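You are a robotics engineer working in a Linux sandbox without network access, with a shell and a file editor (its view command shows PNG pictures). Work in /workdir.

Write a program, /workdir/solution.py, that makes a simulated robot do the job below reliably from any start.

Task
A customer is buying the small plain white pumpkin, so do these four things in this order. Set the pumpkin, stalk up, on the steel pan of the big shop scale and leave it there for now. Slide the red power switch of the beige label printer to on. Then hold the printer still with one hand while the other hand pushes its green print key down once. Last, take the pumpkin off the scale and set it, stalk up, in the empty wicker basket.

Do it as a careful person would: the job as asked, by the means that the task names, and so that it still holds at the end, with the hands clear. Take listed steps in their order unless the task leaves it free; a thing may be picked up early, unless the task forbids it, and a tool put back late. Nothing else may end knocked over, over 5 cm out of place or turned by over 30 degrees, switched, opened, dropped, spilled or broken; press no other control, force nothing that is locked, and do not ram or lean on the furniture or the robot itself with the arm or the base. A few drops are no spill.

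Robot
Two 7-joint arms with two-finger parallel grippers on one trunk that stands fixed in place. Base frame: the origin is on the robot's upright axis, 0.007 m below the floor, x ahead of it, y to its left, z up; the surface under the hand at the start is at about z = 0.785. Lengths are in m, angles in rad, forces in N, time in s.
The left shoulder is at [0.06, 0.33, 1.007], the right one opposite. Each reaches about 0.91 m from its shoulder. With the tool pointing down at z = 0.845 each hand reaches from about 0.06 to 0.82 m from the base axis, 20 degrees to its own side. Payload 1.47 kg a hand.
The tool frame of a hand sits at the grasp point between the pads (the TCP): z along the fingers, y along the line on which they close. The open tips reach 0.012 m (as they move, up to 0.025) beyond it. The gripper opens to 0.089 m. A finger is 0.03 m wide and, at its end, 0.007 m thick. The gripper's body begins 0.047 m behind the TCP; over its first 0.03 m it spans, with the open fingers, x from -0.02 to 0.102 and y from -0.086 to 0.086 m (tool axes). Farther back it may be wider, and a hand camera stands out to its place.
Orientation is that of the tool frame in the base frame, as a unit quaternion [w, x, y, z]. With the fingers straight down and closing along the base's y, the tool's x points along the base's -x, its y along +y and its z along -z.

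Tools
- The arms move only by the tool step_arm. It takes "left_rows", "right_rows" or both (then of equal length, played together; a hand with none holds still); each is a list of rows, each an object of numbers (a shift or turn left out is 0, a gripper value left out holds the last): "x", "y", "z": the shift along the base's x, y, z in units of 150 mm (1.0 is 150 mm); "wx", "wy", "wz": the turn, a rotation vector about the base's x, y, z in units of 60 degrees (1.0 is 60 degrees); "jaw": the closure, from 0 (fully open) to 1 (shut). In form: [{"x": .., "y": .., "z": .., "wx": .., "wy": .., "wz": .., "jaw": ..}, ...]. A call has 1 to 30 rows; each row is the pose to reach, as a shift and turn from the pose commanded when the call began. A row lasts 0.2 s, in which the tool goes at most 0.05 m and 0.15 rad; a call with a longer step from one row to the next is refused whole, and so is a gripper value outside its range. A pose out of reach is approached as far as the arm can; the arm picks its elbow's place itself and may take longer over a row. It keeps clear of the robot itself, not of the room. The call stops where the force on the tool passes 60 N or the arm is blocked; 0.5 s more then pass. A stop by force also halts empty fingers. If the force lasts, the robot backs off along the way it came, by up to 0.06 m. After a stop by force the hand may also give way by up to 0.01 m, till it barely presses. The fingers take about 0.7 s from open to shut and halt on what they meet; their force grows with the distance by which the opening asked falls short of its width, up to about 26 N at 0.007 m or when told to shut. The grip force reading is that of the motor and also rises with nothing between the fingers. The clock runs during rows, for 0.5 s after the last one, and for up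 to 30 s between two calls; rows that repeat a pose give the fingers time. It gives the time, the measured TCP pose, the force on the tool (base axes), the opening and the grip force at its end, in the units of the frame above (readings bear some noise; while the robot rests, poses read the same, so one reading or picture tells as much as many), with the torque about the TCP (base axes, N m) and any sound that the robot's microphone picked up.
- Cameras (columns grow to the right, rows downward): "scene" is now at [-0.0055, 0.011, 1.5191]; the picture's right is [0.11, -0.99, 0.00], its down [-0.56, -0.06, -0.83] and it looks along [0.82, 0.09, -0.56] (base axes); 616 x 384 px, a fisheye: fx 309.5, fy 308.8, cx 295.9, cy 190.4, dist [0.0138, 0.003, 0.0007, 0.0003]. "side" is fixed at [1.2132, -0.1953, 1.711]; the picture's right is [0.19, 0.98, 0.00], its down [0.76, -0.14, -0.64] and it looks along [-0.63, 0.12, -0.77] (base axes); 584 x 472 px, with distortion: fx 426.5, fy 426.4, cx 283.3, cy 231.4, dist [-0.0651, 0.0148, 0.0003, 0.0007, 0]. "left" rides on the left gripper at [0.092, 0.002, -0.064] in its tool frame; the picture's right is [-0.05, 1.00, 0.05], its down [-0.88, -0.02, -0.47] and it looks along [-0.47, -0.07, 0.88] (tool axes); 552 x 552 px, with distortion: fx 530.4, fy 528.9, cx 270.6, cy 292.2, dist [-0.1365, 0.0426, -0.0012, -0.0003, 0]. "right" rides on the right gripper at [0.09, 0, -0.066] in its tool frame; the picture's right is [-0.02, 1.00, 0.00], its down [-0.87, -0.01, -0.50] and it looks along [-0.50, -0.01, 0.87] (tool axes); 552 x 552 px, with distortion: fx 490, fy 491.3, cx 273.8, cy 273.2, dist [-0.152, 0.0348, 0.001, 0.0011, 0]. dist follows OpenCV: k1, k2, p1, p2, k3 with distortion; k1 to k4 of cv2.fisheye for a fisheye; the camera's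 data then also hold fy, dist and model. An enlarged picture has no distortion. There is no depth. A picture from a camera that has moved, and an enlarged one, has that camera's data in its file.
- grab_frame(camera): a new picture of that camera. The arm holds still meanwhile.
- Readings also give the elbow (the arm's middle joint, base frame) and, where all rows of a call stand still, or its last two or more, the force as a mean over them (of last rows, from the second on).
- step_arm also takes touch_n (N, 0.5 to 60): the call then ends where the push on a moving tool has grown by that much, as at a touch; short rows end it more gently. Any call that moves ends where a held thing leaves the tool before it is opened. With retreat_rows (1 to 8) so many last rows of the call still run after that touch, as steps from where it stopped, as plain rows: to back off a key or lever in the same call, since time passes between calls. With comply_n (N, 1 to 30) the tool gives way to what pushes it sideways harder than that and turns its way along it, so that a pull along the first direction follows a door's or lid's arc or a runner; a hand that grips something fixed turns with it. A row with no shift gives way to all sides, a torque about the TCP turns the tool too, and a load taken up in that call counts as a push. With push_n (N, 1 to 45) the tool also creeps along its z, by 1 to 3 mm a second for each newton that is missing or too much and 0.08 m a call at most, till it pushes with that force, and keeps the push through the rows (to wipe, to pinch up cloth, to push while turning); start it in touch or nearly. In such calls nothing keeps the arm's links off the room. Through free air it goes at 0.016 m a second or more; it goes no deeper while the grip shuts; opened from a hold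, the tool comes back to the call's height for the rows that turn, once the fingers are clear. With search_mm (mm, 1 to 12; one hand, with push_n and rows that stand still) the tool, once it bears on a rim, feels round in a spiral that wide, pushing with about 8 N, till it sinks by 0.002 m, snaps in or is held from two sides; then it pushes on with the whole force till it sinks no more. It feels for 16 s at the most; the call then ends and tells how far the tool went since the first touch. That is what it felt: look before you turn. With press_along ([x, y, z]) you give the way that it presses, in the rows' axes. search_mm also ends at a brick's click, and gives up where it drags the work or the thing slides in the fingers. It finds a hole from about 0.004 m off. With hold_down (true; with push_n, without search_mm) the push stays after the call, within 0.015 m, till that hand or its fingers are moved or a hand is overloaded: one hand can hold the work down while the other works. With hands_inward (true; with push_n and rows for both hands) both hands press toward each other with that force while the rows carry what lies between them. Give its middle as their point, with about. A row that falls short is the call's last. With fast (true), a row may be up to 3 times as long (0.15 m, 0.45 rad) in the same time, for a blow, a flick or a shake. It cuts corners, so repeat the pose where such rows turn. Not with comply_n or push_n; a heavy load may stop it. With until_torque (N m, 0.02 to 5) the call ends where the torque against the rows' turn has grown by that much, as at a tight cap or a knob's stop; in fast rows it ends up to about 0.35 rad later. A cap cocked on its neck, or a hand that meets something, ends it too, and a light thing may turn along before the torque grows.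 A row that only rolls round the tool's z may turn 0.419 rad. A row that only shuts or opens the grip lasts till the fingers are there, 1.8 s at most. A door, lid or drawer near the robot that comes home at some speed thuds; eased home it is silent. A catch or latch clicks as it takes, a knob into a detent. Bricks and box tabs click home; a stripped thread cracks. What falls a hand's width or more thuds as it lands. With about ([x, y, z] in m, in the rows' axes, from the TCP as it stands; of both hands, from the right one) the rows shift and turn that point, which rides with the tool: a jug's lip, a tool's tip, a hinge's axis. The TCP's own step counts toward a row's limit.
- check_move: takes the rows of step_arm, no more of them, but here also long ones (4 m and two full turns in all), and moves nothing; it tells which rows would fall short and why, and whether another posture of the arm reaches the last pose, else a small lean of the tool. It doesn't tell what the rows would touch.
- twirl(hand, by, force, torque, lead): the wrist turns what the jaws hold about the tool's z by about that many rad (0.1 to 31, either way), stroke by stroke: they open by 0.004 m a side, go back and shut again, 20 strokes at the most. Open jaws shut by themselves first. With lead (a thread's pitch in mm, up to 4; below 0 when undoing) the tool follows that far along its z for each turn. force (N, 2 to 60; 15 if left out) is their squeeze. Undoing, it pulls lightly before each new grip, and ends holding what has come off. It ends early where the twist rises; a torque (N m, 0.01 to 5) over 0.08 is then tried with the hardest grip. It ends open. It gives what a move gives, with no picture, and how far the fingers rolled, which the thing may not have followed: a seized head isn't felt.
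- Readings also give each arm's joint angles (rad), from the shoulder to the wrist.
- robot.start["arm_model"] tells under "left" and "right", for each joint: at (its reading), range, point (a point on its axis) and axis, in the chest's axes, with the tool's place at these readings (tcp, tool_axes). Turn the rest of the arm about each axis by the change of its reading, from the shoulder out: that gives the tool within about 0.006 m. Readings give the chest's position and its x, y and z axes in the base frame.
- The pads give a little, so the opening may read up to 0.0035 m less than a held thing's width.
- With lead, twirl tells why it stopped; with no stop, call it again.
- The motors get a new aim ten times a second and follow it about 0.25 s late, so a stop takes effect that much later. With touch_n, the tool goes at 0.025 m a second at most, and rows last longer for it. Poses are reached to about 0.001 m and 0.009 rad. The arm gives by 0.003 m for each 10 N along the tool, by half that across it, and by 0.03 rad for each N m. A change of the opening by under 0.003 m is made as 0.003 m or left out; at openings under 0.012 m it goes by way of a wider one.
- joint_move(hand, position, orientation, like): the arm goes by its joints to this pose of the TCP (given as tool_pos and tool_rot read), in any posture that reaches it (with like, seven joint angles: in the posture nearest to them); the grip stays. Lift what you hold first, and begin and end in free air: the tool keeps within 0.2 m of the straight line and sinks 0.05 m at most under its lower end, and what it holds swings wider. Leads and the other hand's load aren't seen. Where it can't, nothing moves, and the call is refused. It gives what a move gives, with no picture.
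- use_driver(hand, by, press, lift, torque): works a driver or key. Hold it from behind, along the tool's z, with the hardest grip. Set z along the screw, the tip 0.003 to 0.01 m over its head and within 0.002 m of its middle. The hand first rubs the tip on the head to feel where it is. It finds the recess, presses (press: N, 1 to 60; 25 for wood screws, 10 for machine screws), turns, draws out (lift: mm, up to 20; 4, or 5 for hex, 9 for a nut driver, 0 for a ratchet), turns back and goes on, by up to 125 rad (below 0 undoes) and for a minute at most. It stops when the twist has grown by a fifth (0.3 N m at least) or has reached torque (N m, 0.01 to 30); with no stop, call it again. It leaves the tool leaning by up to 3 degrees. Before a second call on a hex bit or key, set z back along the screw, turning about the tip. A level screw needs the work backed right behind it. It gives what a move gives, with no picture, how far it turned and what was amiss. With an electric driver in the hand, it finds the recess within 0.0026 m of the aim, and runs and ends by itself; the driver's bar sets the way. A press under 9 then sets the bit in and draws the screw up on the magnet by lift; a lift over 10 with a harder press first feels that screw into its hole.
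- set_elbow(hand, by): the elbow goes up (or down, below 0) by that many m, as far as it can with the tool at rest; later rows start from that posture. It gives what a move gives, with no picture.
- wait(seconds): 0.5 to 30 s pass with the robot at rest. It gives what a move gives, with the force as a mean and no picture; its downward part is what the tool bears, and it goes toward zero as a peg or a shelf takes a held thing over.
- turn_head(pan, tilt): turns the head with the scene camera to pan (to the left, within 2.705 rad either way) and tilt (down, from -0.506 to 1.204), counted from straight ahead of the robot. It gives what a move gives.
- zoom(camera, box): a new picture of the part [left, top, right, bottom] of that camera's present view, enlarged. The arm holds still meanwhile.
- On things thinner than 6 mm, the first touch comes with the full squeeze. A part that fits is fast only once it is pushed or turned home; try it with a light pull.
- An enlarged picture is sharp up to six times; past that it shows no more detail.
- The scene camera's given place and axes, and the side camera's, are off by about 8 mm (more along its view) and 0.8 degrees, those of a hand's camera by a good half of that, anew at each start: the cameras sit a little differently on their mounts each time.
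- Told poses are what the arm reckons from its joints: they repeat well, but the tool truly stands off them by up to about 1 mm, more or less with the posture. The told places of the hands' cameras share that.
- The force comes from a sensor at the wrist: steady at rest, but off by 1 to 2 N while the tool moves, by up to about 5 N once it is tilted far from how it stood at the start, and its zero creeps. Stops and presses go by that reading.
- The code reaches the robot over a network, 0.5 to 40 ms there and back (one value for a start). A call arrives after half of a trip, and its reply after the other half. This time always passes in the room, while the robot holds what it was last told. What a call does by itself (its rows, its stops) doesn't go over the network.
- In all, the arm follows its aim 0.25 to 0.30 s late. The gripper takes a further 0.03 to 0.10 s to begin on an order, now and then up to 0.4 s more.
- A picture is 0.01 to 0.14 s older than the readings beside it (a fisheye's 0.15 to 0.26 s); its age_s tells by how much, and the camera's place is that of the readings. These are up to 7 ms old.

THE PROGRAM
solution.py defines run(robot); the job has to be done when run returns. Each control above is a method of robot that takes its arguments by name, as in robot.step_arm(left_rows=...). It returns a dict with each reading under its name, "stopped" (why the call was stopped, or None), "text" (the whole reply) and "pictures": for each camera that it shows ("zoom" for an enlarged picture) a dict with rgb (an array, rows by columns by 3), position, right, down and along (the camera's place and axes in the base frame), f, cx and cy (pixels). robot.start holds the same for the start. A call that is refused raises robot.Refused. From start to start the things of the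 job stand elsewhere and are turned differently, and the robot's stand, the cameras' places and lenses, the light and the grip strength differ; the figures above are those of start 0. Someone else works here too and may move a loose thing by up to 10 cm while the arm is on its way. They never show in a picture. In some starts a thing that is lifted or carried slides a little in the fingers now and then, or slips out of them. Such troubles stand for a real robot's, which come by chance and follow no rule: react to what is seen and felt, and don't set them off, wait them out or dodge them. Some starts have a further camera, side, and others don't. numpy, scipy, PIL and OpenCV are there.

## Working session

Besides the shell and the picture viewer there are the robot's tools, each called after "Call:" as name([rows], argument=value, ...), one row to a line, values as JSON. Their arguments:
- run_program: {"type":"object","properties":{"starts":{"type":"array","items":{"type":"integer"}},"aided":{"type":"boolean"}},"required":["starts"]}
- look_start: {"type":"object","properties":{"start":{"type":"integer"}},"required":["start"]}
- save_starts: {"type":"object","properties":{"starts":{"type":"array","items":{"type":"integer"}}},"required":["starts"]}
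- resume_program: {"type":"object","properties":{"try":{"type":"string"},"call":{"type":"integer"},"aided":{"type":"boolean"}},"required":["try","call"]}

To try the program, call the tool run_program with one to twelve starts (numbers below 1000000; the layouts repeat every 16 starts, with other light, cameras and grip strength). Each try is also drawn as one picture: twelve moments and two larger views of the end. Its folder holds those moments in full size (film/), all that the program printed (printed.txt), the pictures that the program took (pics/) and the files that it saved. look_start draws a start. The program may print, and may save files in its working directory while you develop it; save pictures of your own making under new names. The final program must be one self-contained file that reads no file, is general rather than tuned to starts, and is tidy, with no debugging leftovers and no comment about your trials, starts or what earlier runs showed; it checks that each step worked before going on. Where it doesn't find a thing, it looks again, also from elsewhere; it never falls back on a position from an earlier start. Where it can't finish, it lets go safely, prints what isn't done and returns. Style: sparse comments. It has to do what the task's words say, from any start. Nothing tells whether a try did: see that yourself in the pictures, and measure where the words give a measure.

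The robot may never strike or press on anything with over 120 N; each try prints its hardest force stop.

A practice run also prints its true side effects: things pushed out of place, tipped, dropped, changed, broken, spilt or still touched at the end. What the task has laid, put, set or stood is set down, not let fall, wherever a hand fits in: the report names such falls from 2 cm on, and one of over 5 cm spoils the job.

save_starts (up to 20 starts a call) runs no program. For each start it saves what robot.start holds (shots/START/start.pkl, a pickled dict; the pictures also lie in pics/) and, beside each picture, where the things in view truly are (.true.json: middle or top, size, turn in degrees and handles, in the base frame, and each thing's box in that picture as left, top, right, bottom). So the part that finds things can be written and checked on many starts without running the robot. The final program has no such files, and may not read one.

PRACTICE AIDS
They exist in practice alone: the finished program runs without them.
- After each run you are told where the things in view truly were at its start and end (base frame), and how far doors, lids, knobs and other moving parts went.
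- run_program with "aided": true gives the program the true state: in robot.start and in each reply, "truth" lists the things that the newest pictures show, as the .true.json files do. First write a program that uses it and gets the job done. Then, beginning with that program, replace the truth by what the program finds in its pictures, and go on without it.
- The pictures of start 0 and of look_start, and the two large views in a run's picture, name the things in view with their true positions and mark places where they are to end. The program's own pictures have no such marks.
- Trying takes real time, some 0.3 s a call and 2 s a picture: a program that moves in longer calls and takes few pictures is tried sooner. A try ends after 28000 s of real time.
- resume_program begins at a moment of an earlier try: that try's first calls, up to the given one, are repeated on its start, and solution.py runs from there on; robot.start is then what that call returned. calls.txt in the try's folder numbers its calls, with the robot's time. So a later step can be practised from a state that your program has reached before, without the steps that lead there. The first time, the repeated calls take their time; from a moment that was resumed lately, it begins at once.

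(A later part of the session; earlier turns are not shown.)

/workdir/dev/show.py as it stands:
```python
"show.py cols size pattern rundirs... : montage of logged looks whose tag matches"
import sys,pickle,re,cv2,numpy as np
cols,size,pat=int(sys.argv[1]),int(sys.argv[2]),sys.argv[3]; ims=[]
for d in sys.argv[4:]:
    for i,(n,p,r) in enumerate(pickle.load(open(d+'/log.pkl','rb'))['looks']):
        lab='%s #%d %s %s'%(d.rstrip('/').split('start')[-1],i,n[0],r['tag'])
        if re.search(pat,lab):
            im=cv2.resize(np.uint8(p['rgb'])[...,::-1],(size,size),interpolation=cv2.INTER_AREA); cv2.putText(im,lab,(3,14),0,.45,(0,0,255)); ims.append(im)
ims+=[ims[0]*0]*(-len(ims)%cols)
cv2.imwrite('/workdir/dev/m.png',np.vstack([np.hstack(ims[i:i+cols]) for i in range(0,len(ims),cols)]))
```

Call:
run_program(starts=[37,38,40,41,46])

```text
start 37: the program ran to its end; ended at 500 s after 333 calls; force stops 1, the hardest at 60 N; side effects: none; picture: runs/019_start37/film.png
truly, at the start (base frame, m): white pumpkin middle [0.57, -0.172, 0.748], turned 150.0 degrees; shop scale pan top [0.845, -0.082, 0.817], turned -85.0 degrees; power switch of the label printer middle [0.403, -0.035, 0.798], slid to -0.0 (shut 0.0, open 0.015); label printer middle [0.351, -0.062, 0.754], turned 163.0 degrees; print key middle [0.336, -0.014, 0.797], slid to -0.0 (shut 0.0, open 0.004); basket top [0.338, 0.381, 0.727], turned -90.0 degrees; rubber stamp middle [0.528, 0.29, 0.756], turned -61.0 degrees; ink pad middle [0.536, 0.152, 0.726], turned -85.0 degrees; lid of the label printer middle [0.336, -0.109, 0.794], turned to -0.0 degrees (shut 0.0, open 105.0); wicker basket middle [0.338, 0.381, 0.775], turned -90.0 degrees; lid of the ink pad middle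 [0.603, 0.159, 0.721], turned to 180.0 degrees (shut 0.0, open 180.0); sponge middle [0.648, 0.349, 0.734]; order card middle [0.577, 0.015, 0.719], turned -96.0 degrees; enamel mug middle [0.606, 0.462, 0.757], turned -10.0 degrees
truly, at the end (base frame, m): white pumpkin middle [0.33, 0.384, 0.756], turned 139.0 degrees; shop scale pan top [0.845, -0.082, 0.817], turned -85.0 degrees; power switch of the label printer middle [0.395, -0.034, 0.798], slid to 0.015 (shut 0.0, open 0.015); label printer middle [0.356, -0.065, 0.754], turned 161.0 degrees; print key middle [0.343, -0.016, 0.797], slid to -0.0 (shut 0.0, open 0.004); basket top [0.338, 0.381, 0.727], turned -90.0 degrees; lid middle [0.577, 0.689, 0.819], turned -78.0 degrees
truly, parts that move: power switch of the label printer slides from 0 (shut) to 15 (open) mm: -0 at the start, -0 to 15 on the way, 15 at the end; print key slides from 0 (shut) to 4 (open) mm: -0 at the start, -0 to 3.7 on the way, -0 at the end; lid of the label printer turns from 0 (shut) to 105 (open) degrees: -0 at the start, -0 to -0 on the way, -0 at the end; lid of the ink pad turns from 0 (shut) to 180 (open) degrees: 180 at the start, 180 to 180 on the way, 180 at the end; shop scale tare button slides from 0 (shut) to 2 (open) mm: -0 at the start, -0 to -0 on the way, -0 at the end
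Done.

start 38: the program ran to its end; ended at 684 s after 505 calls; force stops 0; side effects: none; picture: runs/019_start38/film.png
truly, at the start (base frame, m): white pumpkin middle [0.275, -0.325, 0.815], turned -92.0 degrees; shop scale pan top [0.87, -0.114, 0.891], turned -96.0 degrees; power switch of the label printer middle [0.401, 0.128, 0.869], slid to 0.0 (shut 0.0, open 0.016); label printer middle [0.426, 0.068, 0.821], turned -112.0 degrees; print key middle [0.373, 0.057, 0.868], slid to -0.0 (shut 0.0, open 0.004); basket top [0.417, 0.455, 0.791], turned -92.0 degrees; lid of the label printer middle [0.476, 0.049, 0.865], turned to -0.0 degrees (shut 0.0, open 105.0); wicker basket middle [0.417, 0.455, 0.845], turned -92.0 degrees; rubber stamp middle [0.612, 0.327, 0.823], turned -64.0 degrees
truly, at the end (base frame, m): white pumpkin middle [0.82, -0.143, 0.923], turned 180.0 degrees; shop scale pan top [0.87, -0.114, 0.891], turned -96.0 degrees; power switch of the label printer middle [0.405, 0.139, 0.869], slid to 0.0 (shut 0.0, open 0.016); label printer middle [0.428, 0.078, 0.821], turned -114.0 degrees; print key middle [0.374, 0.069, 0.868], slid to -0.0 (shut 0.0, open 0.004); basket top [0.417, 0.455, 0.791], turned -92.0 degrees
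truly, parts that move: power switch of the label printer slides from 0 (shut) to 16 (open) mm: 0 at the start, 0 to 16.4 on the way, 0 at the end; print key slides from 0 (shut) to 4 (open) mm: -0 at the start, -0 to -0 on the way, -0 at the end; lid of the label printer turns from 0 (shut) to 105 (open) degrees: -0 at the start, -0 to -0 on the way, -0 at the end; shop scale tare button slides from 0 (shut) to 2 (open) mm: -0 at the start, -0 to -0 on the way, -0 at the end; lid of the ink pad turns from 0 (shut) to 180 (open) degrees: 180 at the start, 180 to 180 on the way, 180 at the end
Held up: the switch doesn't go to on.
.size)), .3)
                                  ^^^^^^^^^^^^^^^^^^^^^^^^^^^^^^^^^^^^^^^^^^^^^^^^^^^^^^^^^^^^^^^^^^^^^^^^^^^^^^^
  File "solution.py", line 539, in best_of
    return max((thing for thing in things if thing.fit > least), key=lambda thing: thing.fit, default=None)
  File "solution.py", line 539, in <genexpr>
    return max((thing for thing in things if thing.fit > least), key=lambda thing: thing.fit, default=None)
                                   ^^^^^^
  File "solution.py", line 950, in <genexpr>
    for found in find_pumpkins(relief.views, counter + support, printer.size)), .3)
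                 ~~~~~~~~~~~~~^^^^^^^^^^^^^^^^^^^^^^^^^^^^^^^^^^^^^^^^^^^^^^^
  File "solution.py", line 694, in find_pumpkins
    seen = [(view, *stalk) for view in views for stalk in zip(*find_stalks(view, support, size)) if stalk[1] > 1]
                                                               ~~~~~~~~~~~^^^^^^^^^^^^^^^^^^^^^
  File "solution.py", line 660, in find_stalks
    stalks = spots(view, BROWN, .005 * size, support + STALK[2] * size, 150)
  File "solution.py", line 569, in spots
    peak = (cv2.GaussianBlur(image, (0, 0), sigma) - cv2.GaussianBlur(image, (0, 0), 2 * sigma)) * view.valid
            ~~~~~~~~~~~~~~~~^^^^^^^^^^^^^^^^^^^^^^
cv2.error: OpenCV(4.12.0) /io/opencv/modules/imgproc/src/smooth.dispatch.cpp:293: error: (-215:Assertion failed) ksize.width > 0 && ksize.width % 2 == 1 && ksize.height > 0 && ksize.height % 2 == 1 in function 'createGaussianKernels'

start 40: the program ran to its end; ended at 467 s after 303 calls; force stops 0; side effects: none; picture: runs/019_start40/film.png
truly, at the start (base frame, m): white pumpkin middle [0.325, -0.16, 0.755], turned -4.0 degrees; shop scale pan top [0.825, -0.07, 0.825], turned -84.0 degrees; power switch of the label printer middle [0.363, -0.007, 0.805], slid to 0.0 (shut 0.0, open 0.015); label printer middle [0.319, 0.035, 0.761], turned 91.0 degrees; print key middle [0.361, 0.065, 0.804], slid to -0.0 (shut 0.0, open 0.004); basket top [0.329, 0.312, 0.733], turned 96.0 degrees; onion squash middle [0.517, -0.369, 0.787], turned -41.0 degrees; shop scale tare button middle [0.676, -0.143, 0.786], slid to -0.0 (shut 0.0, open 0.002); wicker basket middle [0.329, 0.312, 0.782], turned 96.0 degrees; rubber stamp middle [0.521, 0.267, 0.762], turned -26.0 degrees; lid of the label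 printer middle [0.269, 0.034, 0.801], turned to -0.0 degrees (shut 0.0, open 105.0); ink pad middle [0.542, 0.162, 0.732], turned -86.0 degrees; order card middle [0.552, 0.026, 0.725], turned -95.0 degrees; striped squash middle [0.687, -0.362, 0.762], turned -28.0 degrees; sponge middle [0.546, 0.357, 0.741]; price ticket middle [0.724, -0.248, 0.725], turned -4.0 degrees
truly, at the end (base frame, m): white pumpkin middle [0.358, 0.318, 0.763], turned -28.0 degrees; shop scale pan top [0.825, -0.07, 0.825], turned -84.0 degrees; power switch of the label printer middle [0.362, 0.006, 0.805], slid to 0.0152 (shut 0.0, open 0.015); label printer middle [0.32, 0.033, 0.761], turned 90.0 degrees; print key middle [0.362, 0.062, 0.804], slid to -0.0 (shut 0.0, open 0.004); basket top [0.329, 0.312, 0.733], turned 96.0 degrees; lid middle [0.581, 0.715, 0.826], turned -82.0 degrees
truly, parts that move: power switch of the label printer slides from 0 (shut) to 15 (open) mm: 0 at the start, 0 to 15.2 on the way, 15.2 at the end; print key slides from 0 (shut) to 4 (open) mm: -0 at the start, -0 to 3.8 on the way, -0 at the end; shop scale tare button slides from 0 (shut) to 2 (open) mm: -0 at the start, -0 to -0 on the way, -0 at the end; lid of the label printer turns from 0 (shut) to 105 (open) degrees: -0 at the start, -0 to -0 on the way, -0 at the end; lid of the ink pad turns from 0 (shut) to 180 (open) degrees: 180 at the start, 180 to 180 on the way, 180 at the end
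Done.

start 41: the program ran to its end; ended at 431 s after 271 calls; force stops 1, the hardest at 62 N; side effects: none; picture: runs/019_start41/film.png
truly, at the start (base frame, m): white pumpkin middle [0.408, -0.143, 0.84], turned -166.0 degrees; shop scale pan top [0.834, -0.017, 0.918], turned -93.0 degrees; power switch of the label printer middle [0.269, 0.068, 0.896], slid to 0.0 (shut 0.0, open 0.017); label printer middle [0.284, 0.133, 0.846], turned 32.0 degrees; print key middle [0.336, 0.11, 0.895], slid to -0.0 (shut 0.0, open 0.004); basket top [0.37, 0.529, 0.815], turned -93.0 degrees; lid of the label printer middle [0.255, 0.18, 0.891], turned to -0.0 degrees (shut 0.0, open 105.0); shop scale tare button middle [0.658, -0.071, 0.875], slid to -0.0 (shut 0.0, open 0.002); order card middle [0.551, 0.135, 0.807], turned -104.0 degrees; rubber stamp middle [0.544, 0.42, 0.848], turned -61.0 degrees; wicker basket middle [0.37, 0.529, 0.87], turned -93.0 degrees
truly, at the end (base frame, m): white pumpkin middle [0.346, 0.528, 0.848], turned -29.0 degrees; shop scale pan top [0.834, -0.017, 0.918], turned -93.0 degrees; power switch of the label printer middle [0.284, 0.077, 0.896], slid to 0.0169 (shut 0.0, open 0.017); label printer middle [0.285, 0.133, 0.846], turned 32.0 degrees; print key middle [0.337, 0.11, 0.895], slid to -0.0 (shut 0.0, open 0.004); basket top [0.37, 0.529, 0.815], turned -93.0 degrees; wicker basket middle [0.37, 0.529, 0.87], turned -93.0 degrees
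truly, parts that move: power switch of the label printer slides from 0 (shut) to 17 (open) mm: 0 at the start, 0 to 16.9 on the way, 16.9 at the end; print key slides from 0 (shut) to 4 (open) mm: -0 at the start, -0 to 4.2 on the way, -0 at the end; lid of the label printer turns from 0 (shut) to 105 (open) degrees: -0 at the start, -0 to -0 on the way, -0 at the end; shop scale tare button slides from 0 (shut) to 2 (open) mm: -0 at the start, -0 to -0 on the way, -0 at the end; lid of the ink pad turns from 0 (shut) to 180 (open) degrees: 180 at the start, 180 to 180 on the way, 180 at the end
Done.

start 46: the program ran to its end; ended at 1029 s after 604 calls; force stops 0; side effects: white tipped; white was dropped, not set down; picture: runs/019_start46/film.png
truly, at the start (base frame, m): white pumpkin middle [0.507, -0.325, 0.822], turned 84.0 degrees; shop scale pan top [0.797, -0.26, 0.898], turned -95.0 degrees; power switch of the label printer middle [0.339, -0.156, 0.876], slid to 0.0 (shut 0.0, open 0.017); label printer middle [0.275, -0.143, 0.828], turned 123.0 degrees; print key middle [0.296, -0.092, 0.875], slid to -0.0 (shut 0.0, open 0.004); basket top [0.359, 0.291, 0.797], turned -95.0 degrees; rubber stamp middle [0.53, 0.172, 0.83], turned -52.0 degrees; ink pad middle [0.54, 0.038, 0.796], turned -59.0 degrees; lid of the label printer middle [0.229, -0.173, 0.872], turned to -0.0 degrees (shut 0.0, open 105.0); lid of the ink pad middle [0.605, 0.076, 0.791], turned to 180.0 degrees (shut 0.0, open 180.0); flask cup middle [0.514, -0.513, 1.029], turned 91.0 degrees; wicker basket middle [0.359, 0.291, 0.851], turned -95.0 degrees; order card middle [0.524, -0.102, 0.789], turned -106.0 degrees; full label roll middle [0.699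, 0.064, 0.82], turned -50.0 degrees; sponge middle [0.596, 0.252, 0.806]
truly, at the end (base frame, m): white pumpkin middle [0.426, -0.118, 0.821], turned -8.0 degrees; shop scale pan top [0.797, -0.26, 0.898], turned -95.0 degrees; power switch of the label printer middle [0.329, -0.143, 0.876], slid to 0.0166 (shut 0.0, open 0.017); label printer middle [0.274, -0.143, 0.828], turned 123.0 degrees; print key middle [0.296, -0.092, 0.875], slid to -0.0 (shut 0.0, open 0.004); basket top [0.359, 0.291, 0.797], turned -95.0 degrees; flask cup middle [0.514, -0.513, 1.029], turned 91.0 degrees; vacuum flask middle [0.514, -0.513, 0.92], turned 91.0 degrees; onion squash middle [0.316, -0.505, 0.857], turned -107.0 degrees
truly, parts that move: power switch of the label printer slides from 0 (shut) to 17 (open) mm: 0 at the start, 0 to 16.6 on the way, 16.6 at the end; print key slides from 0 (shut) to 4 (open) mm: -0 at the start, -0 to 4.1 on the way, -0 at the end; lid of the label printer turns from 0 (shut) to 105 (open) degrees: -0 at the start, -0 to -0 on the way, -0 at the end; lid of the ink pad turns from 0 (shut) to 180 (open) degrees: 180 at the start, 180 to 180 on the way, 180 at the end; shop scale tare button slides from 0 (shut) to 2 (open) mm: -0 at the start, -0 to -0 on the way, -0 at the end
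Held up: the pumpkin is not to be found.
Held up: the pumpkin is not to be found.
Held up: the pumpkin is not to be found.
Held up: the pumpkin is not to be found.
Not done: setting the pumpkin in the basket.
```

```bash
cd /workdir && for s in 37 41; do echo == $s; grep -B9 -A5 "STOP" runs/019_start$s/trace.txt | cut -c1-220; done; echo == 38; grep -n "SEE printer" runs/019_start38/trace.txt | cut -c1-150; awk '/SEE printer/{n++} n==1' runs/019_start38/trace.txt | cut -c1-160 | tail -n +8
```

```text
== 37
 108.9 r steady_force<pick 4  p [ 0.5451 -0.1968  0.8278] F [ 0.1  0.3 -0.2] w 0.0888 oF [0. 0. 0.] j3 0.5  
 110.8 r pick<bring_pumpkin 7 {'touch_n': 4} p [ 0.5557 -0.1855  0.8007] F [ 0.   0.2 -0.2] w 0.0888 oF [ 0. -0.  0.] j3 0.5  
 114.7 r pick<bring_pumpkin 11 {'touch_n': 5} p [ 0.5687 -0.1738  0.7633] F [ 0.3  0.2 -0.2] w 0.0888 oF [ 0. -0.  0.] j3 0.5  
 118.5 r pick<bring_pumpkin 16 {'touch_n': 6} p [ 0.5748 -0.168   0.7475] F [ 0.2  0.2 -0.1] w 0.0888 oF [ 0. -0.  0.] j3 0.5  
 120.2 r jaw<pick 2  p [ 0.5752 -0.1682  0.7485] F [0.2 0.7 3.3] w 0.0809 oF [ 0. -0. -0.] j3 0.5  
 121.4 r pick<bring_pumpkin 3  p [ 0.5748 -0.1673  0.7593] F [ 0.2  0.1 -2.5] w 0.0809 oF [ 1. -0. -0.] j3 0.5  
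 122.8 r steady_force<load 4  p [ 0.5752 -0.1677  0.7595] F [ 0.   0.2 -2.4] w 0.0809 oF [ 0.  0. -0.] j3 0.5  
PICK True lean 0 tilt 26 side 1 grounded False size 0.940 w/s 0.0861 off(tool) [  5.9   0.3 -10.7] grip 27.3
 124.2 r carry<bring_pumpkin 4  p [ 0.5743 -0.1682  0.7817] F [ 0.1  0.1 -2.4] w 0.0809 oF [ 0. -0. -0.] j3 0.4  
 125.3 r carry<bring_pumpkin 2  p [ 0.5747 -0.1674  0.8128] F [ 0.4  0.  -0.5] w 0.0516 oF [ 0. -0. -0.] j3 0.4  STOP stopped in row 2 (right hand): the held thing left the tool; the commanded pose is now the
 126.7 r jaw<release 2  p [ 0.575  -0.1675  0.813 ] F [ 0.3  0.3 -0.1] w 0.0883 oF [ 1. -0. -0.] j3 0.4  
 127.9 r release<carry 3  p [ 0.5721 -0.1701  0.8195] F [ 0.1  0.3 -0.1] w 0.0883 oF [ 0. -0. -0.] j3 0.4  
 129.3 r steady_force<load 4  p [ 0.5722 -0.1697  0.8197] F [ 0.1  0.2 -0.1] w 0.0883 oF [ 0. -0. -0.] j3 0.4  
 130.5 r release<carry 3  p [ 0.569  -0.172   0.8269] F [ 0.   0.4 -0.3] w 0.0883 oF [ 0.  0. -0.] j3 0.4  
 131.8 r steady_force<load 4  p [ 0.5692 -0.172   0.8269] F [ 0.   0.3 -0.3] w 0.0883 oF [ 1. -0. -0.] j3 0.4  
--
 150.4 r pick<bring_pumpkin 6 {'touch_n': 4} p [ 0.5262 -0.2127  0.8003] F [ 0.1  0.3 -0.4] w 0.0883 oF [ 0. -1.  0.] j3 0.2  
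 154.3 r pick<bring_pumpkin 11 {'touch_n': 5} p [ 0.5422 -0.2033  0.7642] F [ 0.   0.2 -0.1] w 0.0883 oF [ 0. -0. -0.] j3 0.3  
 158.1 r pick<bring_pumpkin 16 {'touch_n': 6} p [ 0.5484 -0.1974  0.7468] F [0.  0.2 0. ] w 0.0883 oF [ 0. -0. -0.] j3 0.4  
 159.5 r jaw<pick 2  p [ 0.5485 -0.1976  0.7474] F [0.  0.5 2.8] w 0.0804 oF [ 0. -0. -0.] j3 0.4  
 160.8 r pick<bring_pumpkin 3  p [ 0.5486 -0.1976  0.7589] F [-0.3 -0.2 -2.6] w 0.0804 oF [ 0. -0. -0.] j3 0.3  
 162.2 r steady_force<load 4  p [ 0.5489 -0.1977  0.7589] F [ 0.   0.3 -2.5] w 0.0804 oF [ 0. -0. -0.] j3 0.3  
PICK True lean 0 tilt 26 side 1 grounded False size 0.941 w/s 0.0854 off(tool) [  5.4  -0.2 -10.2] grip 27.3
 163.6 r carry<bring_pumpkin 4  p [ 0.5483 -0.1979  0.7819] F [ 0.2  0.2 -2.6] w 0.0804 oF [ 0. -0. -0.] j3 0.2  
 164.3 r carry<bring_pumpkin 1  p [ 0.549  -0.1985  0.7823] F [ 0.2  0.3 -2.7] w 0.0804 oF [ 0. -0. -0.] j3 0.2  
 166.5 r carry<bring_pumpkin 22  p [ 0.6249 -0.1753  0.8414] F [ 0.1  0.2 -0.2] w 0.0 oF [ 0. -0. -0.] j3 -0.1  STOP stopped in row 7 (right hand): the held thing left the tool; the commanded pose is now the
 168.1 r jaw<release 2  p [ 0.6247 -0.1753  0.8414] F [ 0.2  0.1 -0.4] w 0.0888 oF [ 0. -0. -0.] j3 -0.1  
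 169.3 r release<carry 3  p [ 0.6214 -0.1763  0.8488] F [ 0.1  0.2 -0.5] w 0.0888 oF [ 0. -0.  0.] j3 -0.2  
 170.7 r steady_force<load 4  p [ 0.6215 -0.1766  0.8485] F [ 0.1  0.4 -0.5] w 0.0888 oF [ 0. -0.  0.] j3 -0.2  
 171.8 r release<carry 3  p [ 0.6187 -0.1787  0.8555] F [ 0.1  0.4 -0.2] w 0.0888 oF [ 0. -0.  0.] j3 -0.2  
 173.2 r steady_force<load 4  p [ 0.6189 -0.179   0.8554] F [ 0.3  0.3 -0.5] w 0.0888 oF [ 0. -1.  0.] j3 -0.2  
--
 316.1 r inch<push_home 1  p [ 0.4041 -0.0438  0.8192] F [ 21.6 -11.9  10.2] w 0.0 oF [-32.  10.  11.] j3 0.9  
 316.9 l inch<push_home 1  p [0.2999 0.0058 0.8037] F [-33.2  11.5  12.1] w 0.0 oF [ 22. -12.  10.] j3 0.3  
 317.7 r inch<push_home 1  p [ 0.404  -0.0439  0.8192] F [ 25.3 -11.2   7.7] w 0.0 oF [-33.  12.  12.] j3 0.9  
 318.5 r inch<push_home 1  p [ 0.4041 -0.0439  0.8191] F [ 21.6 -10.3   9.8] w 0.0 oF [-33.  12.  12.] j3 0.9  
 319.3 r inch<push_home 1  p [ 0.4056 -0.0442  0.8182] F [19.7 -9.6  8.5] w 0.0 oF [-30.  11.  10.] j3 0.9  
 320.1 l inch<push_home 1  p [0.3014 0.006  0.8036] F [-29.5  11.4  10.3] w 0.0 oF [ 20. -10.   9.] j3 0.3  
 320.8 r inch<push_home 1  p [ 0.4068 -0.0445  0.8176] F [16.9 -7.3  6.2] w 0.0 oF [-26.  10.   8.] j3 0.9  
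 321.6 l inch<push_home 1  p [0.3026 0.0061 0.8035] F [-23.   10.7   7.1] w 0.0 oF [17. -8.  8.] j3 0.3  
 322.6 r lift_off<work_printer 2  p [ 0.4099 -0.0453  0.8144] F [10.9 -5.   4.3] w 0.0 oF [-16.   8.   2.] j3 0.9  
 323.6 r lift_off<work_printer 2  p [ 0.4117 -0.0468  0.8138] F [ 2.2 -1.4 -1.7] w 0.0 oF [ 1.  0. -0.] j3 0.9  STOP stopped in row 2 (right hand): the force on the tool passed its limit at 60 N (the reading
 324.6 r lift_off<work_printer 2  p [ 0.4184 -0.048   0.8138] F [-0.5  0.  -0.5] w 0.0 oF [ 1.  0. -0.] j3 0.8  
 325.6 r lift_off<work_printer 2  p [ 0.4265 -0.0501  0.8138] F [-0.4  0.4 -0.3] w 0.0 oF [ 1. -0. -0.] j3 0.8  
 327.1 r lift_off<work_printer 5  p [ 0.4163 -0.0794  0.8983] F [-0.3  0.3 -0.7] w 0.0 oF [ 0. -0. -0.] j3 0.8  
 328.1 l lift_off<work_printer 2  p [0.2979 0.0067 0.8032] F [ 0.4 -0.2 -0.4] w 0.0 oF [-0.  0. -0.] j3 0.3  
 329.1 l lift_off<work_printer 2  p [0.2908 0.0097 0.8033] F [ 0.3 -0.1  0. ] w 0.0 oF [ 0.  0. -1.] j3 0.3  
== 41
 255.5 l inch<push_home 1  p [0.3726 0.1433 0.8979] F [18.9 11.4  0.5] w 0.0 oF [-21. -20.  11.] j3 0.9  
 256.2 r inch<push_home 1  p [0.2741 0.0619 0.9199] F [-25.  -22.7  13.2] w 0.0 oF [19. 12.  0.] j3 0.6  
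 256.9 l inch<push_home 1  p [0.3726 0.1433 0.8979] F [19.9 14.2  0.5] w 0.0 oF [-25. -23.  13.] j3 0.9  
 257.7 r inch<push_home 1  p [0.2742 0.062  0.92  ] F [-28.5 -27.6  15.4] w 0.0 oF [20. 15.  0.] j3 0.6  
 258.4 l inch<push_home 1  p [0.3725 0.1433 0.8979] F [22.  17.   0.5] w 0.0 oF [-28. -28.  16.] j3 0.9  
 259.1 r inch<push_home 1  p [0.2743 0.0621 0.92  ] F [-32.  -30.4  17.1] w 0.0 oF [22. 17.  0.] j3 0.6  
 259.9 l inch<push_home 1  p [0.3725 0.1433 0.898 ] F [23.8 19.8  0.4] w 0.0 oF [-32. -30.  17.] j3 0.9  
 260.6 r inch<push_home 1  p [0.2744 0.0621 0.92  ] F [-35.6 -32.8  18.8] w 0.0 oF [24. 20.  0.] j3 0.6  
 261.3 l inch<push_home 1  p [0.3724 0.1433 0.898 ] F [27.1 20.2  0.5] w 0.0 oF [-36. -33.  19.] j3 0.9  
 262.3 r inch<push_home 1  p [0.2747 0.0622 0.9205] F [-1.8 -2.   1.4] w 0.0004 oF [ 0. -2.  0.] j3 0.6  STOP stopped in row 1 (right hand): the force on the tool passed its limit at 62 N (the reading
 263.0 l inch<push_home 1  p [0.3726 0.1434 0.898 ] F [2.2 1.3 0.7] w 0.0 oF [-2. -3.  1.] j3 0.9  
 263.8 r inch<push_home 1  p [0.2727 0.0615 0.9192] F [ 0.8  0.1 -0.4] w 0.0 oF [2. 1. 1.] j3 0.6  
 264.5 l inch<push_home 1  p [0.3726 0.1434 0.8981] F [4.  1.9 1.7] w 0.0 oF [ 1.  0. -0.] j3 0.9  
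 265.2 r inch<push_home 1  p [0.2703 0.0592 0.9195] F [ 0.8  0.  -1.1] w 0.0 oF [4. 2. 1.] j3 0.6  
 265.9 l inch<push_home 1  p [0.3722 0.1422 0.8982] F [4.4 4.2 2.2] w 0.0 oF [ 1.  0. -1.] j3 0.9  
== 38
58:SEE printer [0.4254 0.0687 0.7843] yaw -111.2 size 1.020 fit 1.82 switch -0.062499999999999375
125:SEE printer [0.4266 0.0725 0.7843] yaw -111.8 size 1.016 fit 1.78 switch None
195:SEE printer [0.4269 0.076  0.7843] yaw -113.0 size 1.016 fit 1.78 switch None
244:SEE printer [0.4269 0.0762 0.7843] yaw -112.9 size 1.018 fit 1.77 switch None
305:SEE printer [0.4269 0.0771 0.7843] yaw -113.2 size 1.016 fit 1.78 switch None
374:SEE printer [0.427  0.0783 0.7843] yaw -113.8 size 1.018 fit 1.79 switch None
 185.2 r take_hold<work_printer 4 {'touch_n': 3} p [0.3567 0.0139 0.8719] F [ 0.4 -0.7  0.2] w 0.0 oF [ 0. -0. -0.] j3 0.8  TOUCH
 190.4 l follow_route<travel 22  p [0.4139 0.1616 0.9805] F [-0.1 -0.1 -0.1] w 0.0 oF [0. 0. 0.] j3 0.6  
 191.2 l follow_route<travel 1  p [0.4137 0.1624 0.9803] F [-0.1  0.   0. ] w 0.0 oF [0. 0. 0.] j3 0.6  
STANDS left True fit 1.74 [0.003  0.0045 0.0015]
 196.6 l poise<work_printer 19 {'touch_n': 3} p [0.4074 0.1491 0.8908] F [ 0.   0.  -0.1] w 0.0 oF [0. 0. 0.] j3 0.7  
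 198.0 l steady_force<push_home 4  p [0.4077 0.1493 0.8911] F [ 0.   0.  -0.1] w 0.0 oF [0. 0. 0.] j3 0.7  
 199.3 l push_home<work_printer 4  p [0.4057 0.1419 0.8907] F [-0.5  2.3 -0.3] w 0.0 oF [0. 0. 0.] j3 0.7  
 200.1 l inch<push_home 1  p [0.4055 0.14   0.8908] F [-0.5  2.1 -0.2] w 0.0 oF [0. 0. 0.] j3 0.7  
 200.9 l inch<push_home 1  p [0.4047 0.1386 0.8914] F [ 0.7  1.7 -0.5] w 0.0 oF [ 0. -0.  0.] j3 0.7  
 201.6 l inch<push_home 1  p [0.4034 0.1365 0.8918] F [ 1.5  1.3 -0.3] w 0.0 oF [ 0. -0. -0.] j3 0.7  
 202.4 l inch<push_home 1  p [0.403 0.135 0.891] F [0.4 1.9 0.6] w 0.0 oF [ 0. -0.  0.] j3 0.7  
 203.2 l inch<push_home 1  p [0.402  0.1329 0.8909] F [ 0.9  1.7 -0.3] w 0.0 oF [ 0. -0.  0.] j3 0.7  
 203.9 l inch<push_home 1  p [0.4019 0.1321 0.8907] F [0.4 4.2 0.2] w 0.0 oF [ 0. -0.  0.] j3 0.7  
 204.7 l inch<push_home 1  p [0.4015 0.1316 0.8914] F [ 2.9  7.2 -1.5] w 0.0 oF [-0. -2.  0.] j3 0.7  
 205.4 l inch<push_home 1  p [0.4013 0.1314 0.8916] F [ 3.2 10.1  0.5] w 0.0 oF [-1. -3.  1.] j3 0.7  
 206.2 r inch<push_home 1  p [0.3563 0.0137 0.8719] F [-1.7 -3.4  1.6] w 0.0 oF [ 4. 10. -0.] j3 0.8  
 207.0 l inch<push_home 1  p [0.401  0.131  0.8921] F [ 3.1 13.5  1.8] w 0.0 oF [-2. -5.  2.] j3 0.7  
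 208.0 r inch<push_home 1  p [0.3562 0.0133 0.8717] F [-4.2 -6.4  2.4] w 0.0 oF [ 3. 14.  1.] j3 0.8  
 208.8 l inch<push_home 1  p [0.401  0.1309 0.8921] F [ 2.1 17.2  3.3] w 0.0 oF [-4. -6.  2.] j3 0.7  
 209.6 r inch<push_home 1  p [0.3562 0.0132 0.8718] F [-3.  -6.7  0.5] w 0.0 oF [ 2. 17.  3.] j3 0.8  
 210.3 l inch<push_home 1  p [0.4009 0.1305 0.8923] F [ 0.8 21.6  6.7] w 0.0 oF [-3. -8.  1.] j3 0.7  
 211.1 r inch<push_home 1  p [0.3562 0.0132 0.8718] F [-4.8 -9.3  1.9] w 0.0 oF [ 2. 22.  6.] j3 0.8  
 211.8 l inch<push_home 1  p [0.401  0.1307 0.8921] F [ 0.5 26.9  9.2] w 0.0 oF [ -5. -10.   2.] j3 0.7  
 212.6 r inch<push_home 1  p [0.3562 0.0133 0.8718] F [ -6.8 -11.1   3.4] w 0.0 oF [ 1. 27.  8.] j3 0.8  
 213.4 l inch<push_home 1  p [0.4012 0.1301 0.8923] F [ 1.6 29.6 10.6] w 0.0 oF [ -7. -12.   4.] j3 0.7  
 214.1 r inch<push_home 1  p [0.3563 0.0132 0.8718] F [ -8.5 -13.8   4.7] w 0.0 oF [ 2. 31. 10.] j3 0.8  
 214.9 l inch<push_home 1  p [0.4013 0.1301 0.8922] F [ 1.1 34.3 11.9] w 0.0 oF [ -9. -14.   6.] j3 0.7  
 215.7 r inch<push_home 1  p [0.3563 0.0132 0.8719] F [ -8.6 -16.2   5.8] w 0.0 oF [ 2. 35. 11.] j3 0.8  
 216.4 l inch<push_home 1  p [0.4011 0.1297 0.8924] F [ 3.3 37.  13.5] w 0.0 oF [ -9. -17.   6.] j3 0.7  
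 217.2 r inch<push_home 1  p [0.3563 0.0131 0.8722] F [-10.7 -18.9   7.2] w 0.0 oF [ 4. 38. 12.] j3 0.8  
 218.0 l inch<push_home 1  p [0.4012 0.13   0.8921] F [ 4.4 40.9 14.4] w 0.0 oF [-11. -20.   8.] j3 0.7  
 218.7 r inch<push_home 1  p [0.3567 0.0133 0.8719] F [-13.3 -23.2  10.9] w 0.0 oF [ 6. 42. 12.] j3 0.8  
 219.5 l inch<push_home 1  p [0.401  0.1304 0.8918] F [ 3.5 47.  16.1] w 0.0 oF [-14. -24.  11.] j3 0.7  
 220.2 r inch<push_home 1  p [0.3566 0.0129 0.8719] F [-13.9 -24.3  11.4] w 0.0 oF [ 5. 45. 15.] j3 0.8  
 221.0 l inch<push_home 1  p [0.401  0.1295 0.8921] F [ 6.1 45.3 12.6] w 0.0 oF [-14. -27.  12.] j3 0.7  
 221.8 r inch<push_home 1  p [0.3566 0.0132 0.8718] F [-15.7 -28.8  13.5] w 0.0 oF [ 6. 49. 15.] j3 0.8  
 222.6 l inch<push_home 1  p [0.4009 0.1294 0.8921] F [ 7.1 52.3 17.5] w 0.0 oF [-16. -30.  14.] j3 0.7  
 223.3 r inch<push_home 1  p [0.3565 0.013  0.8719] F [-15.8 -31.6  14.5] w 0.0 oF [ 8. 53. 17.] j3 0.8  
 224.1 l inch<push_home 1  p [0.4016 0.131  0.8907] F [ 6.8 50.4 15.7] w 0.0 oF [-14. -29.  14.] j3 0.7  
 224.8 l inch<push_home 1  p [0.4018 0.1311 0.8905] F [ 6.7 43.4 13.3] w 0.0 oF [-14. -29.  13.] j3 0.7  
 225.6 l inch<push_home 1  p [0.4018 0.1312 0.8904] F [ 7.2 38.4 10.9] w 0.0 oF [-14. -28.  14.] j3 0.7  
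 226.4 l inch<push_home 1  p [0.4019 0.1312 0.8904] F [ 6.8 31.   8.2] w 0.0 oF [-14. -28.  13.] j3 0.7  
 227.1 l inch<push_home 1  p [0.4019 0.1313 0.8903] F [ 7.5 25.9  5.3] w 0.0 oF [-15. -28.  13.] j3 0.7  
 227.9 l inch<push_home 1  p [0.402  0.1314 0.8903] F [ 7.1 18.8  2.7] w 0.0 oF [-14. -28.  13.] j3 0.7  
 228.7 l inch<push_home 1  p [0.402  0.1315 0.8903] F [ 8.8 11.9 -0.6] w 0.0 oF [-15. -28.  13.] j3 0.7  
 229.4 l inch<push_home 1  p [0.4021 0.1317 0.8902] F [ 6.3  7.  -0.4] w 0.0 oF [-14. -27.  13.] j3 0.7  
 230.2 l inch<push_home 1  p [0.4016 0.1348 0.8894] F [ 5.9  7.8 -3.8] w 0.0 oF [-11. -20.   9.] j3 0.7  
 230.9 r inch<push_home 1  p [0.3581 0.0166 0.8705] F [ -5.4 -10.4  -0.3] w 0.0 oF [ 4.  8. -2.] j3 0.8  
 231.9 l lift_off<work_printer 2  p [0.4035 0.1387 0.8907] F [-0.3  0.  -0.1] w 0.0 oF [-5. -8.  1.] j3 0.7  
 232.9 l lift_off<work_printer 2  p [0.4059 0.147  0.8909] F [-0.1  0.  -0.2] w 0.0 oF [-5. -8.  1.] j3 0.7  
 234.4 l lift_off<work_printer 5  p [0.4104 0.1592 0.98  ] F [-0.2  0.  -0.3] w 0.0 oF [-4. -8.  0.] j3 0.6  
 235.4 r lift_off<work_printer 2  p [0.3577 0.0142 0.8742] F [ 0.4 -0.3  0.1] w 0.0 oF [ 0.  0. -0.] j3 0.8  
 236.4 r lift_off<work_printer 2  p [0.3549 0.0061 0.8737] F [ 0.8 -0.2 -0.1] w 0.0 oF [ 0.  0. -0.] j3 0.8  
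 237.9 r lift_off<work_printer 5  p [ 0.3497 -0.0066  0.9631] F [ 0.5 -0.3  0. ] w 0.0 oF [ 0.  0. -0.] j3 0.7  
 243.2 r follow_route<park 22  p [ 0.3244 -0.5765  1.1665] F [ 0.5 -0.5  0.1] w 0.0 oF [-0. -0. -0.] j3 -0.3  
 244.5 r follow_route<park 4  p [ 0.321  -0.6802  1.2051] F [ 0.8 -0.8  0. ] w 0.0 oF [-0. -0. -0.] j3 -0.5  
 245.3 r follow_route<park 1  p [ 0.3193 -0.6793  1.2038] F [ 0.4 -0.5  0. ] w 0.0 oF [-0.  0. -0.] j3 -0.5  
 246.9 l follow_route<travel 5  p [0.385  0.0867 0.9571] F [ 0.2  0.2 -0.2] w 0.0 oF [ 0. -1.  0.] j3 0.6  
 247.6 l follow_route<travel 1  p [0.3851 0.0877 0.9565] F [ 0.1  0.2 -0.1] w 0.0 oF [ 0. -1.  0.] j3 0.6  
 249.2 l jaw<look_down 2  p [0.3852 0.0877 0.9566] F [ 0.1  0.1 -0.2] w 0.0888 oF [ 0. -1.  0.] j3 0.6  
```

```bash
cd /workdir && python3 dev/show.py 4 400 "#(2[1-9]|3[0-9]) " runs/019_start38; awk '/SEE printer/{n++} n==2' runs/019_start38/trace.txt | cut -c1-130 | tail -n +6 | grep -v " r inch" | head -40
```

```text
 260.3 l jaw<work_printer 2  p [0.3204 0.68   1.2044] F [ 0.3 -0.1 -0.1] w 0.0 oF [ 0. -0.  0.] j3 -0.0  
 265.4 r follow_route<travel 22  p [ 0.3447 -0.1242  1.0053] F [ 0.9 -1.   0.2] w 0.0 oF [ 0.  0. -0.] j3 0.5  
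 267.1 r follow_route<travel 5  p [0.3506 0.0036 0.9609] F [ 0.4 -0.1  0.2] w 0.0 oF [ 0.  0. -0.] j3 0.7  
 267.9 r follow_route<travel 1  p [0.3509 0.0025 0.9609] F [ 0.6 -0.3  0. ] w 0.0 oF [ 0.  0. -0.] j3 0.7  
STANDS right True fit 1.69 [-0.0001 -0.0004  0.0023]
 273.3 r poise<work_printer 19 {'touch_n': 3} p [0.3555 0.0147 0.8708] F [ 0.6 -0.5  0.4] w 0.0 oF [ 0.  0. -0.] j3 0.8  
 274.8 r take_hold<work_printer 5 {'touch_n': 3} p [0.3567 0.0188 0.8716] F [ 0.7 -0.8 -0.7] w 0.0 oF [ 0. -0. -0.] j3 0.8  TOUCH
 279.8 l follow_route<travel 21  p [0.4154 0.1648 0.9794] F [ 0.1  0.  -0.1] w 0.0 oF [ 1. -0.  0.] j3 0.6  
 280.6 l follow_route<travel 1  p [0.4161 0.1668 0.9806] F [-0.1  0.  -0.2] w 0.0 oF [ 1. -0.  0.] j3 0.6  
STANDS left True fit 1.65 [ 0.0016  0.0038 -0.0004]
 286.0 l poise<work_printer 19 {'touch_n': 3} p [0.4106 0.1528 0.8907] F [ 0.   0.  -0.2] w 0.0 oF [ 1. -0. -0.] j3 0.6  
 287.4 l steady_force<push_home 4  p [0.4108 0.153  0.8911] F [ 0.1  0.  -0.2] w 0.0 oF [ 1. -1.  0.] j3 0.6  
 289.0 l push_home<work_printer 5  p [0.4075 0.1449 0.8907] F [-0.3 -0.1 -0.1] w 0.0 oF [ 1. -0.  0.] j3 0.6  
 289.7 l inch<push_home 1  p [0.4065 0.1436 0.8907] F [ 0.  -0.1 -0.1] w 0.0 oF [ 1. -0.  0.] j3 0.6  
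 290.5 l inch<push_home 1  p [0.4066 0.1413 0.8907] F [ 0.2 -0.1 -0.2] w 0.0 oF [ 1. -0. -0.] j3 0.6  
 291.2 l inch<push_home 1  p [0.4049 0.1396 0.8906] F [ 0.1  0.1 -0.1] w 0.0 oF [ 1. -0.  0.] j3 0.6  
 292.0 l inch<push_home 1  p [0.4047 0.1375 0.8918] F [ 0.1  0.1 -0.1] w 0.0 oF [ 1. -0.  0.] j3 0.6  
 292.8 l inch<push_home 1  p [0.404  0.1364 0.8908] F [-0.1  0.  -0.2] w 0.0 oF [ 1. -0.  0.] j3 0.6  
 293.5 l inch<push_home 1  p [0.4039 0.1363 0.8908] F [0.3 4.3 0.4] w 0.0 oF [ 1. -0.  0.] j3 0.6  
 294.3 l inch<push_home 1  p [0.4039 0.1362 0.8909] F [1.8 6.8 0.1] w 0.0 oF [ 1. -1.  0.] j3 0.6  
 295.1 l inch<push_home 1  p [0.4038 0.1357 0.891 ] F [ 1.3 10.8  1.3] w 0.0 oF [ 0. -2.  0.] j3 0.6  
 295.8 l inch<push_home 1  p [0.4036 0.1353 0.8914] F [ 1.8 13.9  3.3] w 0.0 oF [-0. -3.  1.] j3 0.6  
 297.4 l inch<push_home 1  p [0.4034 0.135  0.8919] F [ 2.5 16.9  4.7] w 0.0 oF [-2. -5.  2.] j3 0.6  
 298.9 l inch<push_home 1  p [0.4031 0.1346 0.8922] F [ 4.  20.5  5.6] w 0.0 oF [-4. -9.  4.] j3 0.6  
 300.4 l inch<push_home 1  p [0.4033 0.1349 0.8918] F [ 2.5 25.4  8.6] w 0.0 oF [ -3. -10.   4.] j3 0.6  
 301.9 l inch<push_home 1  p [0.4031 0.1345 0.892 ] F [ 3.8 28.5  9.9] w 0.0 oF [ -4. -13.   5.] j3 0.6  
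 303.5 l inch<push_home 1  p [0.4032 0.1346 0.8919] F [ 3.4 33.8 12.3] w 0.0 oF [ -5. -16.   7.] j3 0.6  
 305.0 l inch<push_home 1  p [0.4033 0.1346 0.892 ] F [ 2.  36.8 14.2] w 0.0 oF [ -5. -16.   7.] j3 0.6  
 306.5 l inch<push_home 1  p [0.4033 0.1345 0.8914] F [ 4.1 41.  14.7] w 0.0 oF [ -7. -21.   9.] j3 0.6  
 308.1 l inch<push_home 1  p [0.4029 0.1335 0.8922] F [ 4.2 43.7 16.7] w 0.0 oF [ -8. -22.  10.] j3 0.6  
 309.6 l inch<push_home 1  p [0.4029 0.1339 0.892 ] F [ 4.4 48.3 17.3] w 0.0 oF [ -9. -26.  12.] j3 0.6  
 311.1 l inch<push_home 1  p [0.4029 0.1338 0.8919] F [ 5.3 51.4 18.5] w 0.0 oF [ -9. -29.  13.] j3 0.6  
 312.6 l inch<push_home 1  p [0.4035 0.1351 0.8905] F [ 6.6 48.4 16. ] w 0.0 oF [-10. -28.  13.] j3 0.6  
 313.4 l inch<push_home 1  p [0.4037 0.1353 0.8903] F [ 5.7 44.4 15.3] w 0.0 oF [-10. -28.  13.] j3 0.6  
 314.2 l inch<push_home 1  p [0.4037 0.1353 0.8902] F [ 4.2 37.7 15. ] w 0.0 oF [ -9. -28.  13.] j3 0.6  
 314.9 l inch<push_home 1  p [0.4038 0.1354 0.8901] F [ 2.6 32.6 13.2] w 0.0 oF [ -9. -28.  12.] j3 0.6  
 315.7 l inch<push_home 1  p [0.4039 0.1354 0.8901] F [ 4.3 25.7  9.7] w 0.0 oF [ -9. -28.  12.] j3 0.6  
 316.5 l inch<push_home 1  p [0.404  0.1355 0.89  ] F [ 2.9 20.6  7.9] w 0.0 oF [ -9. -27.  12.] j3 0.6  
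 317.2 l inch<push_home 1  p [0.4041 0.1354 0.8897] F [ 4.7 13.7  4.6] w 0.0 oF [ -9. -27.  12.] j3 0.6  
 318.0 l inch<push_home 1  p [0.4042 0.1355 0.8897] F [3.2 8.6 2.6] w 0.0 oF [ -9. -27.  12.] j3 0.6  
```

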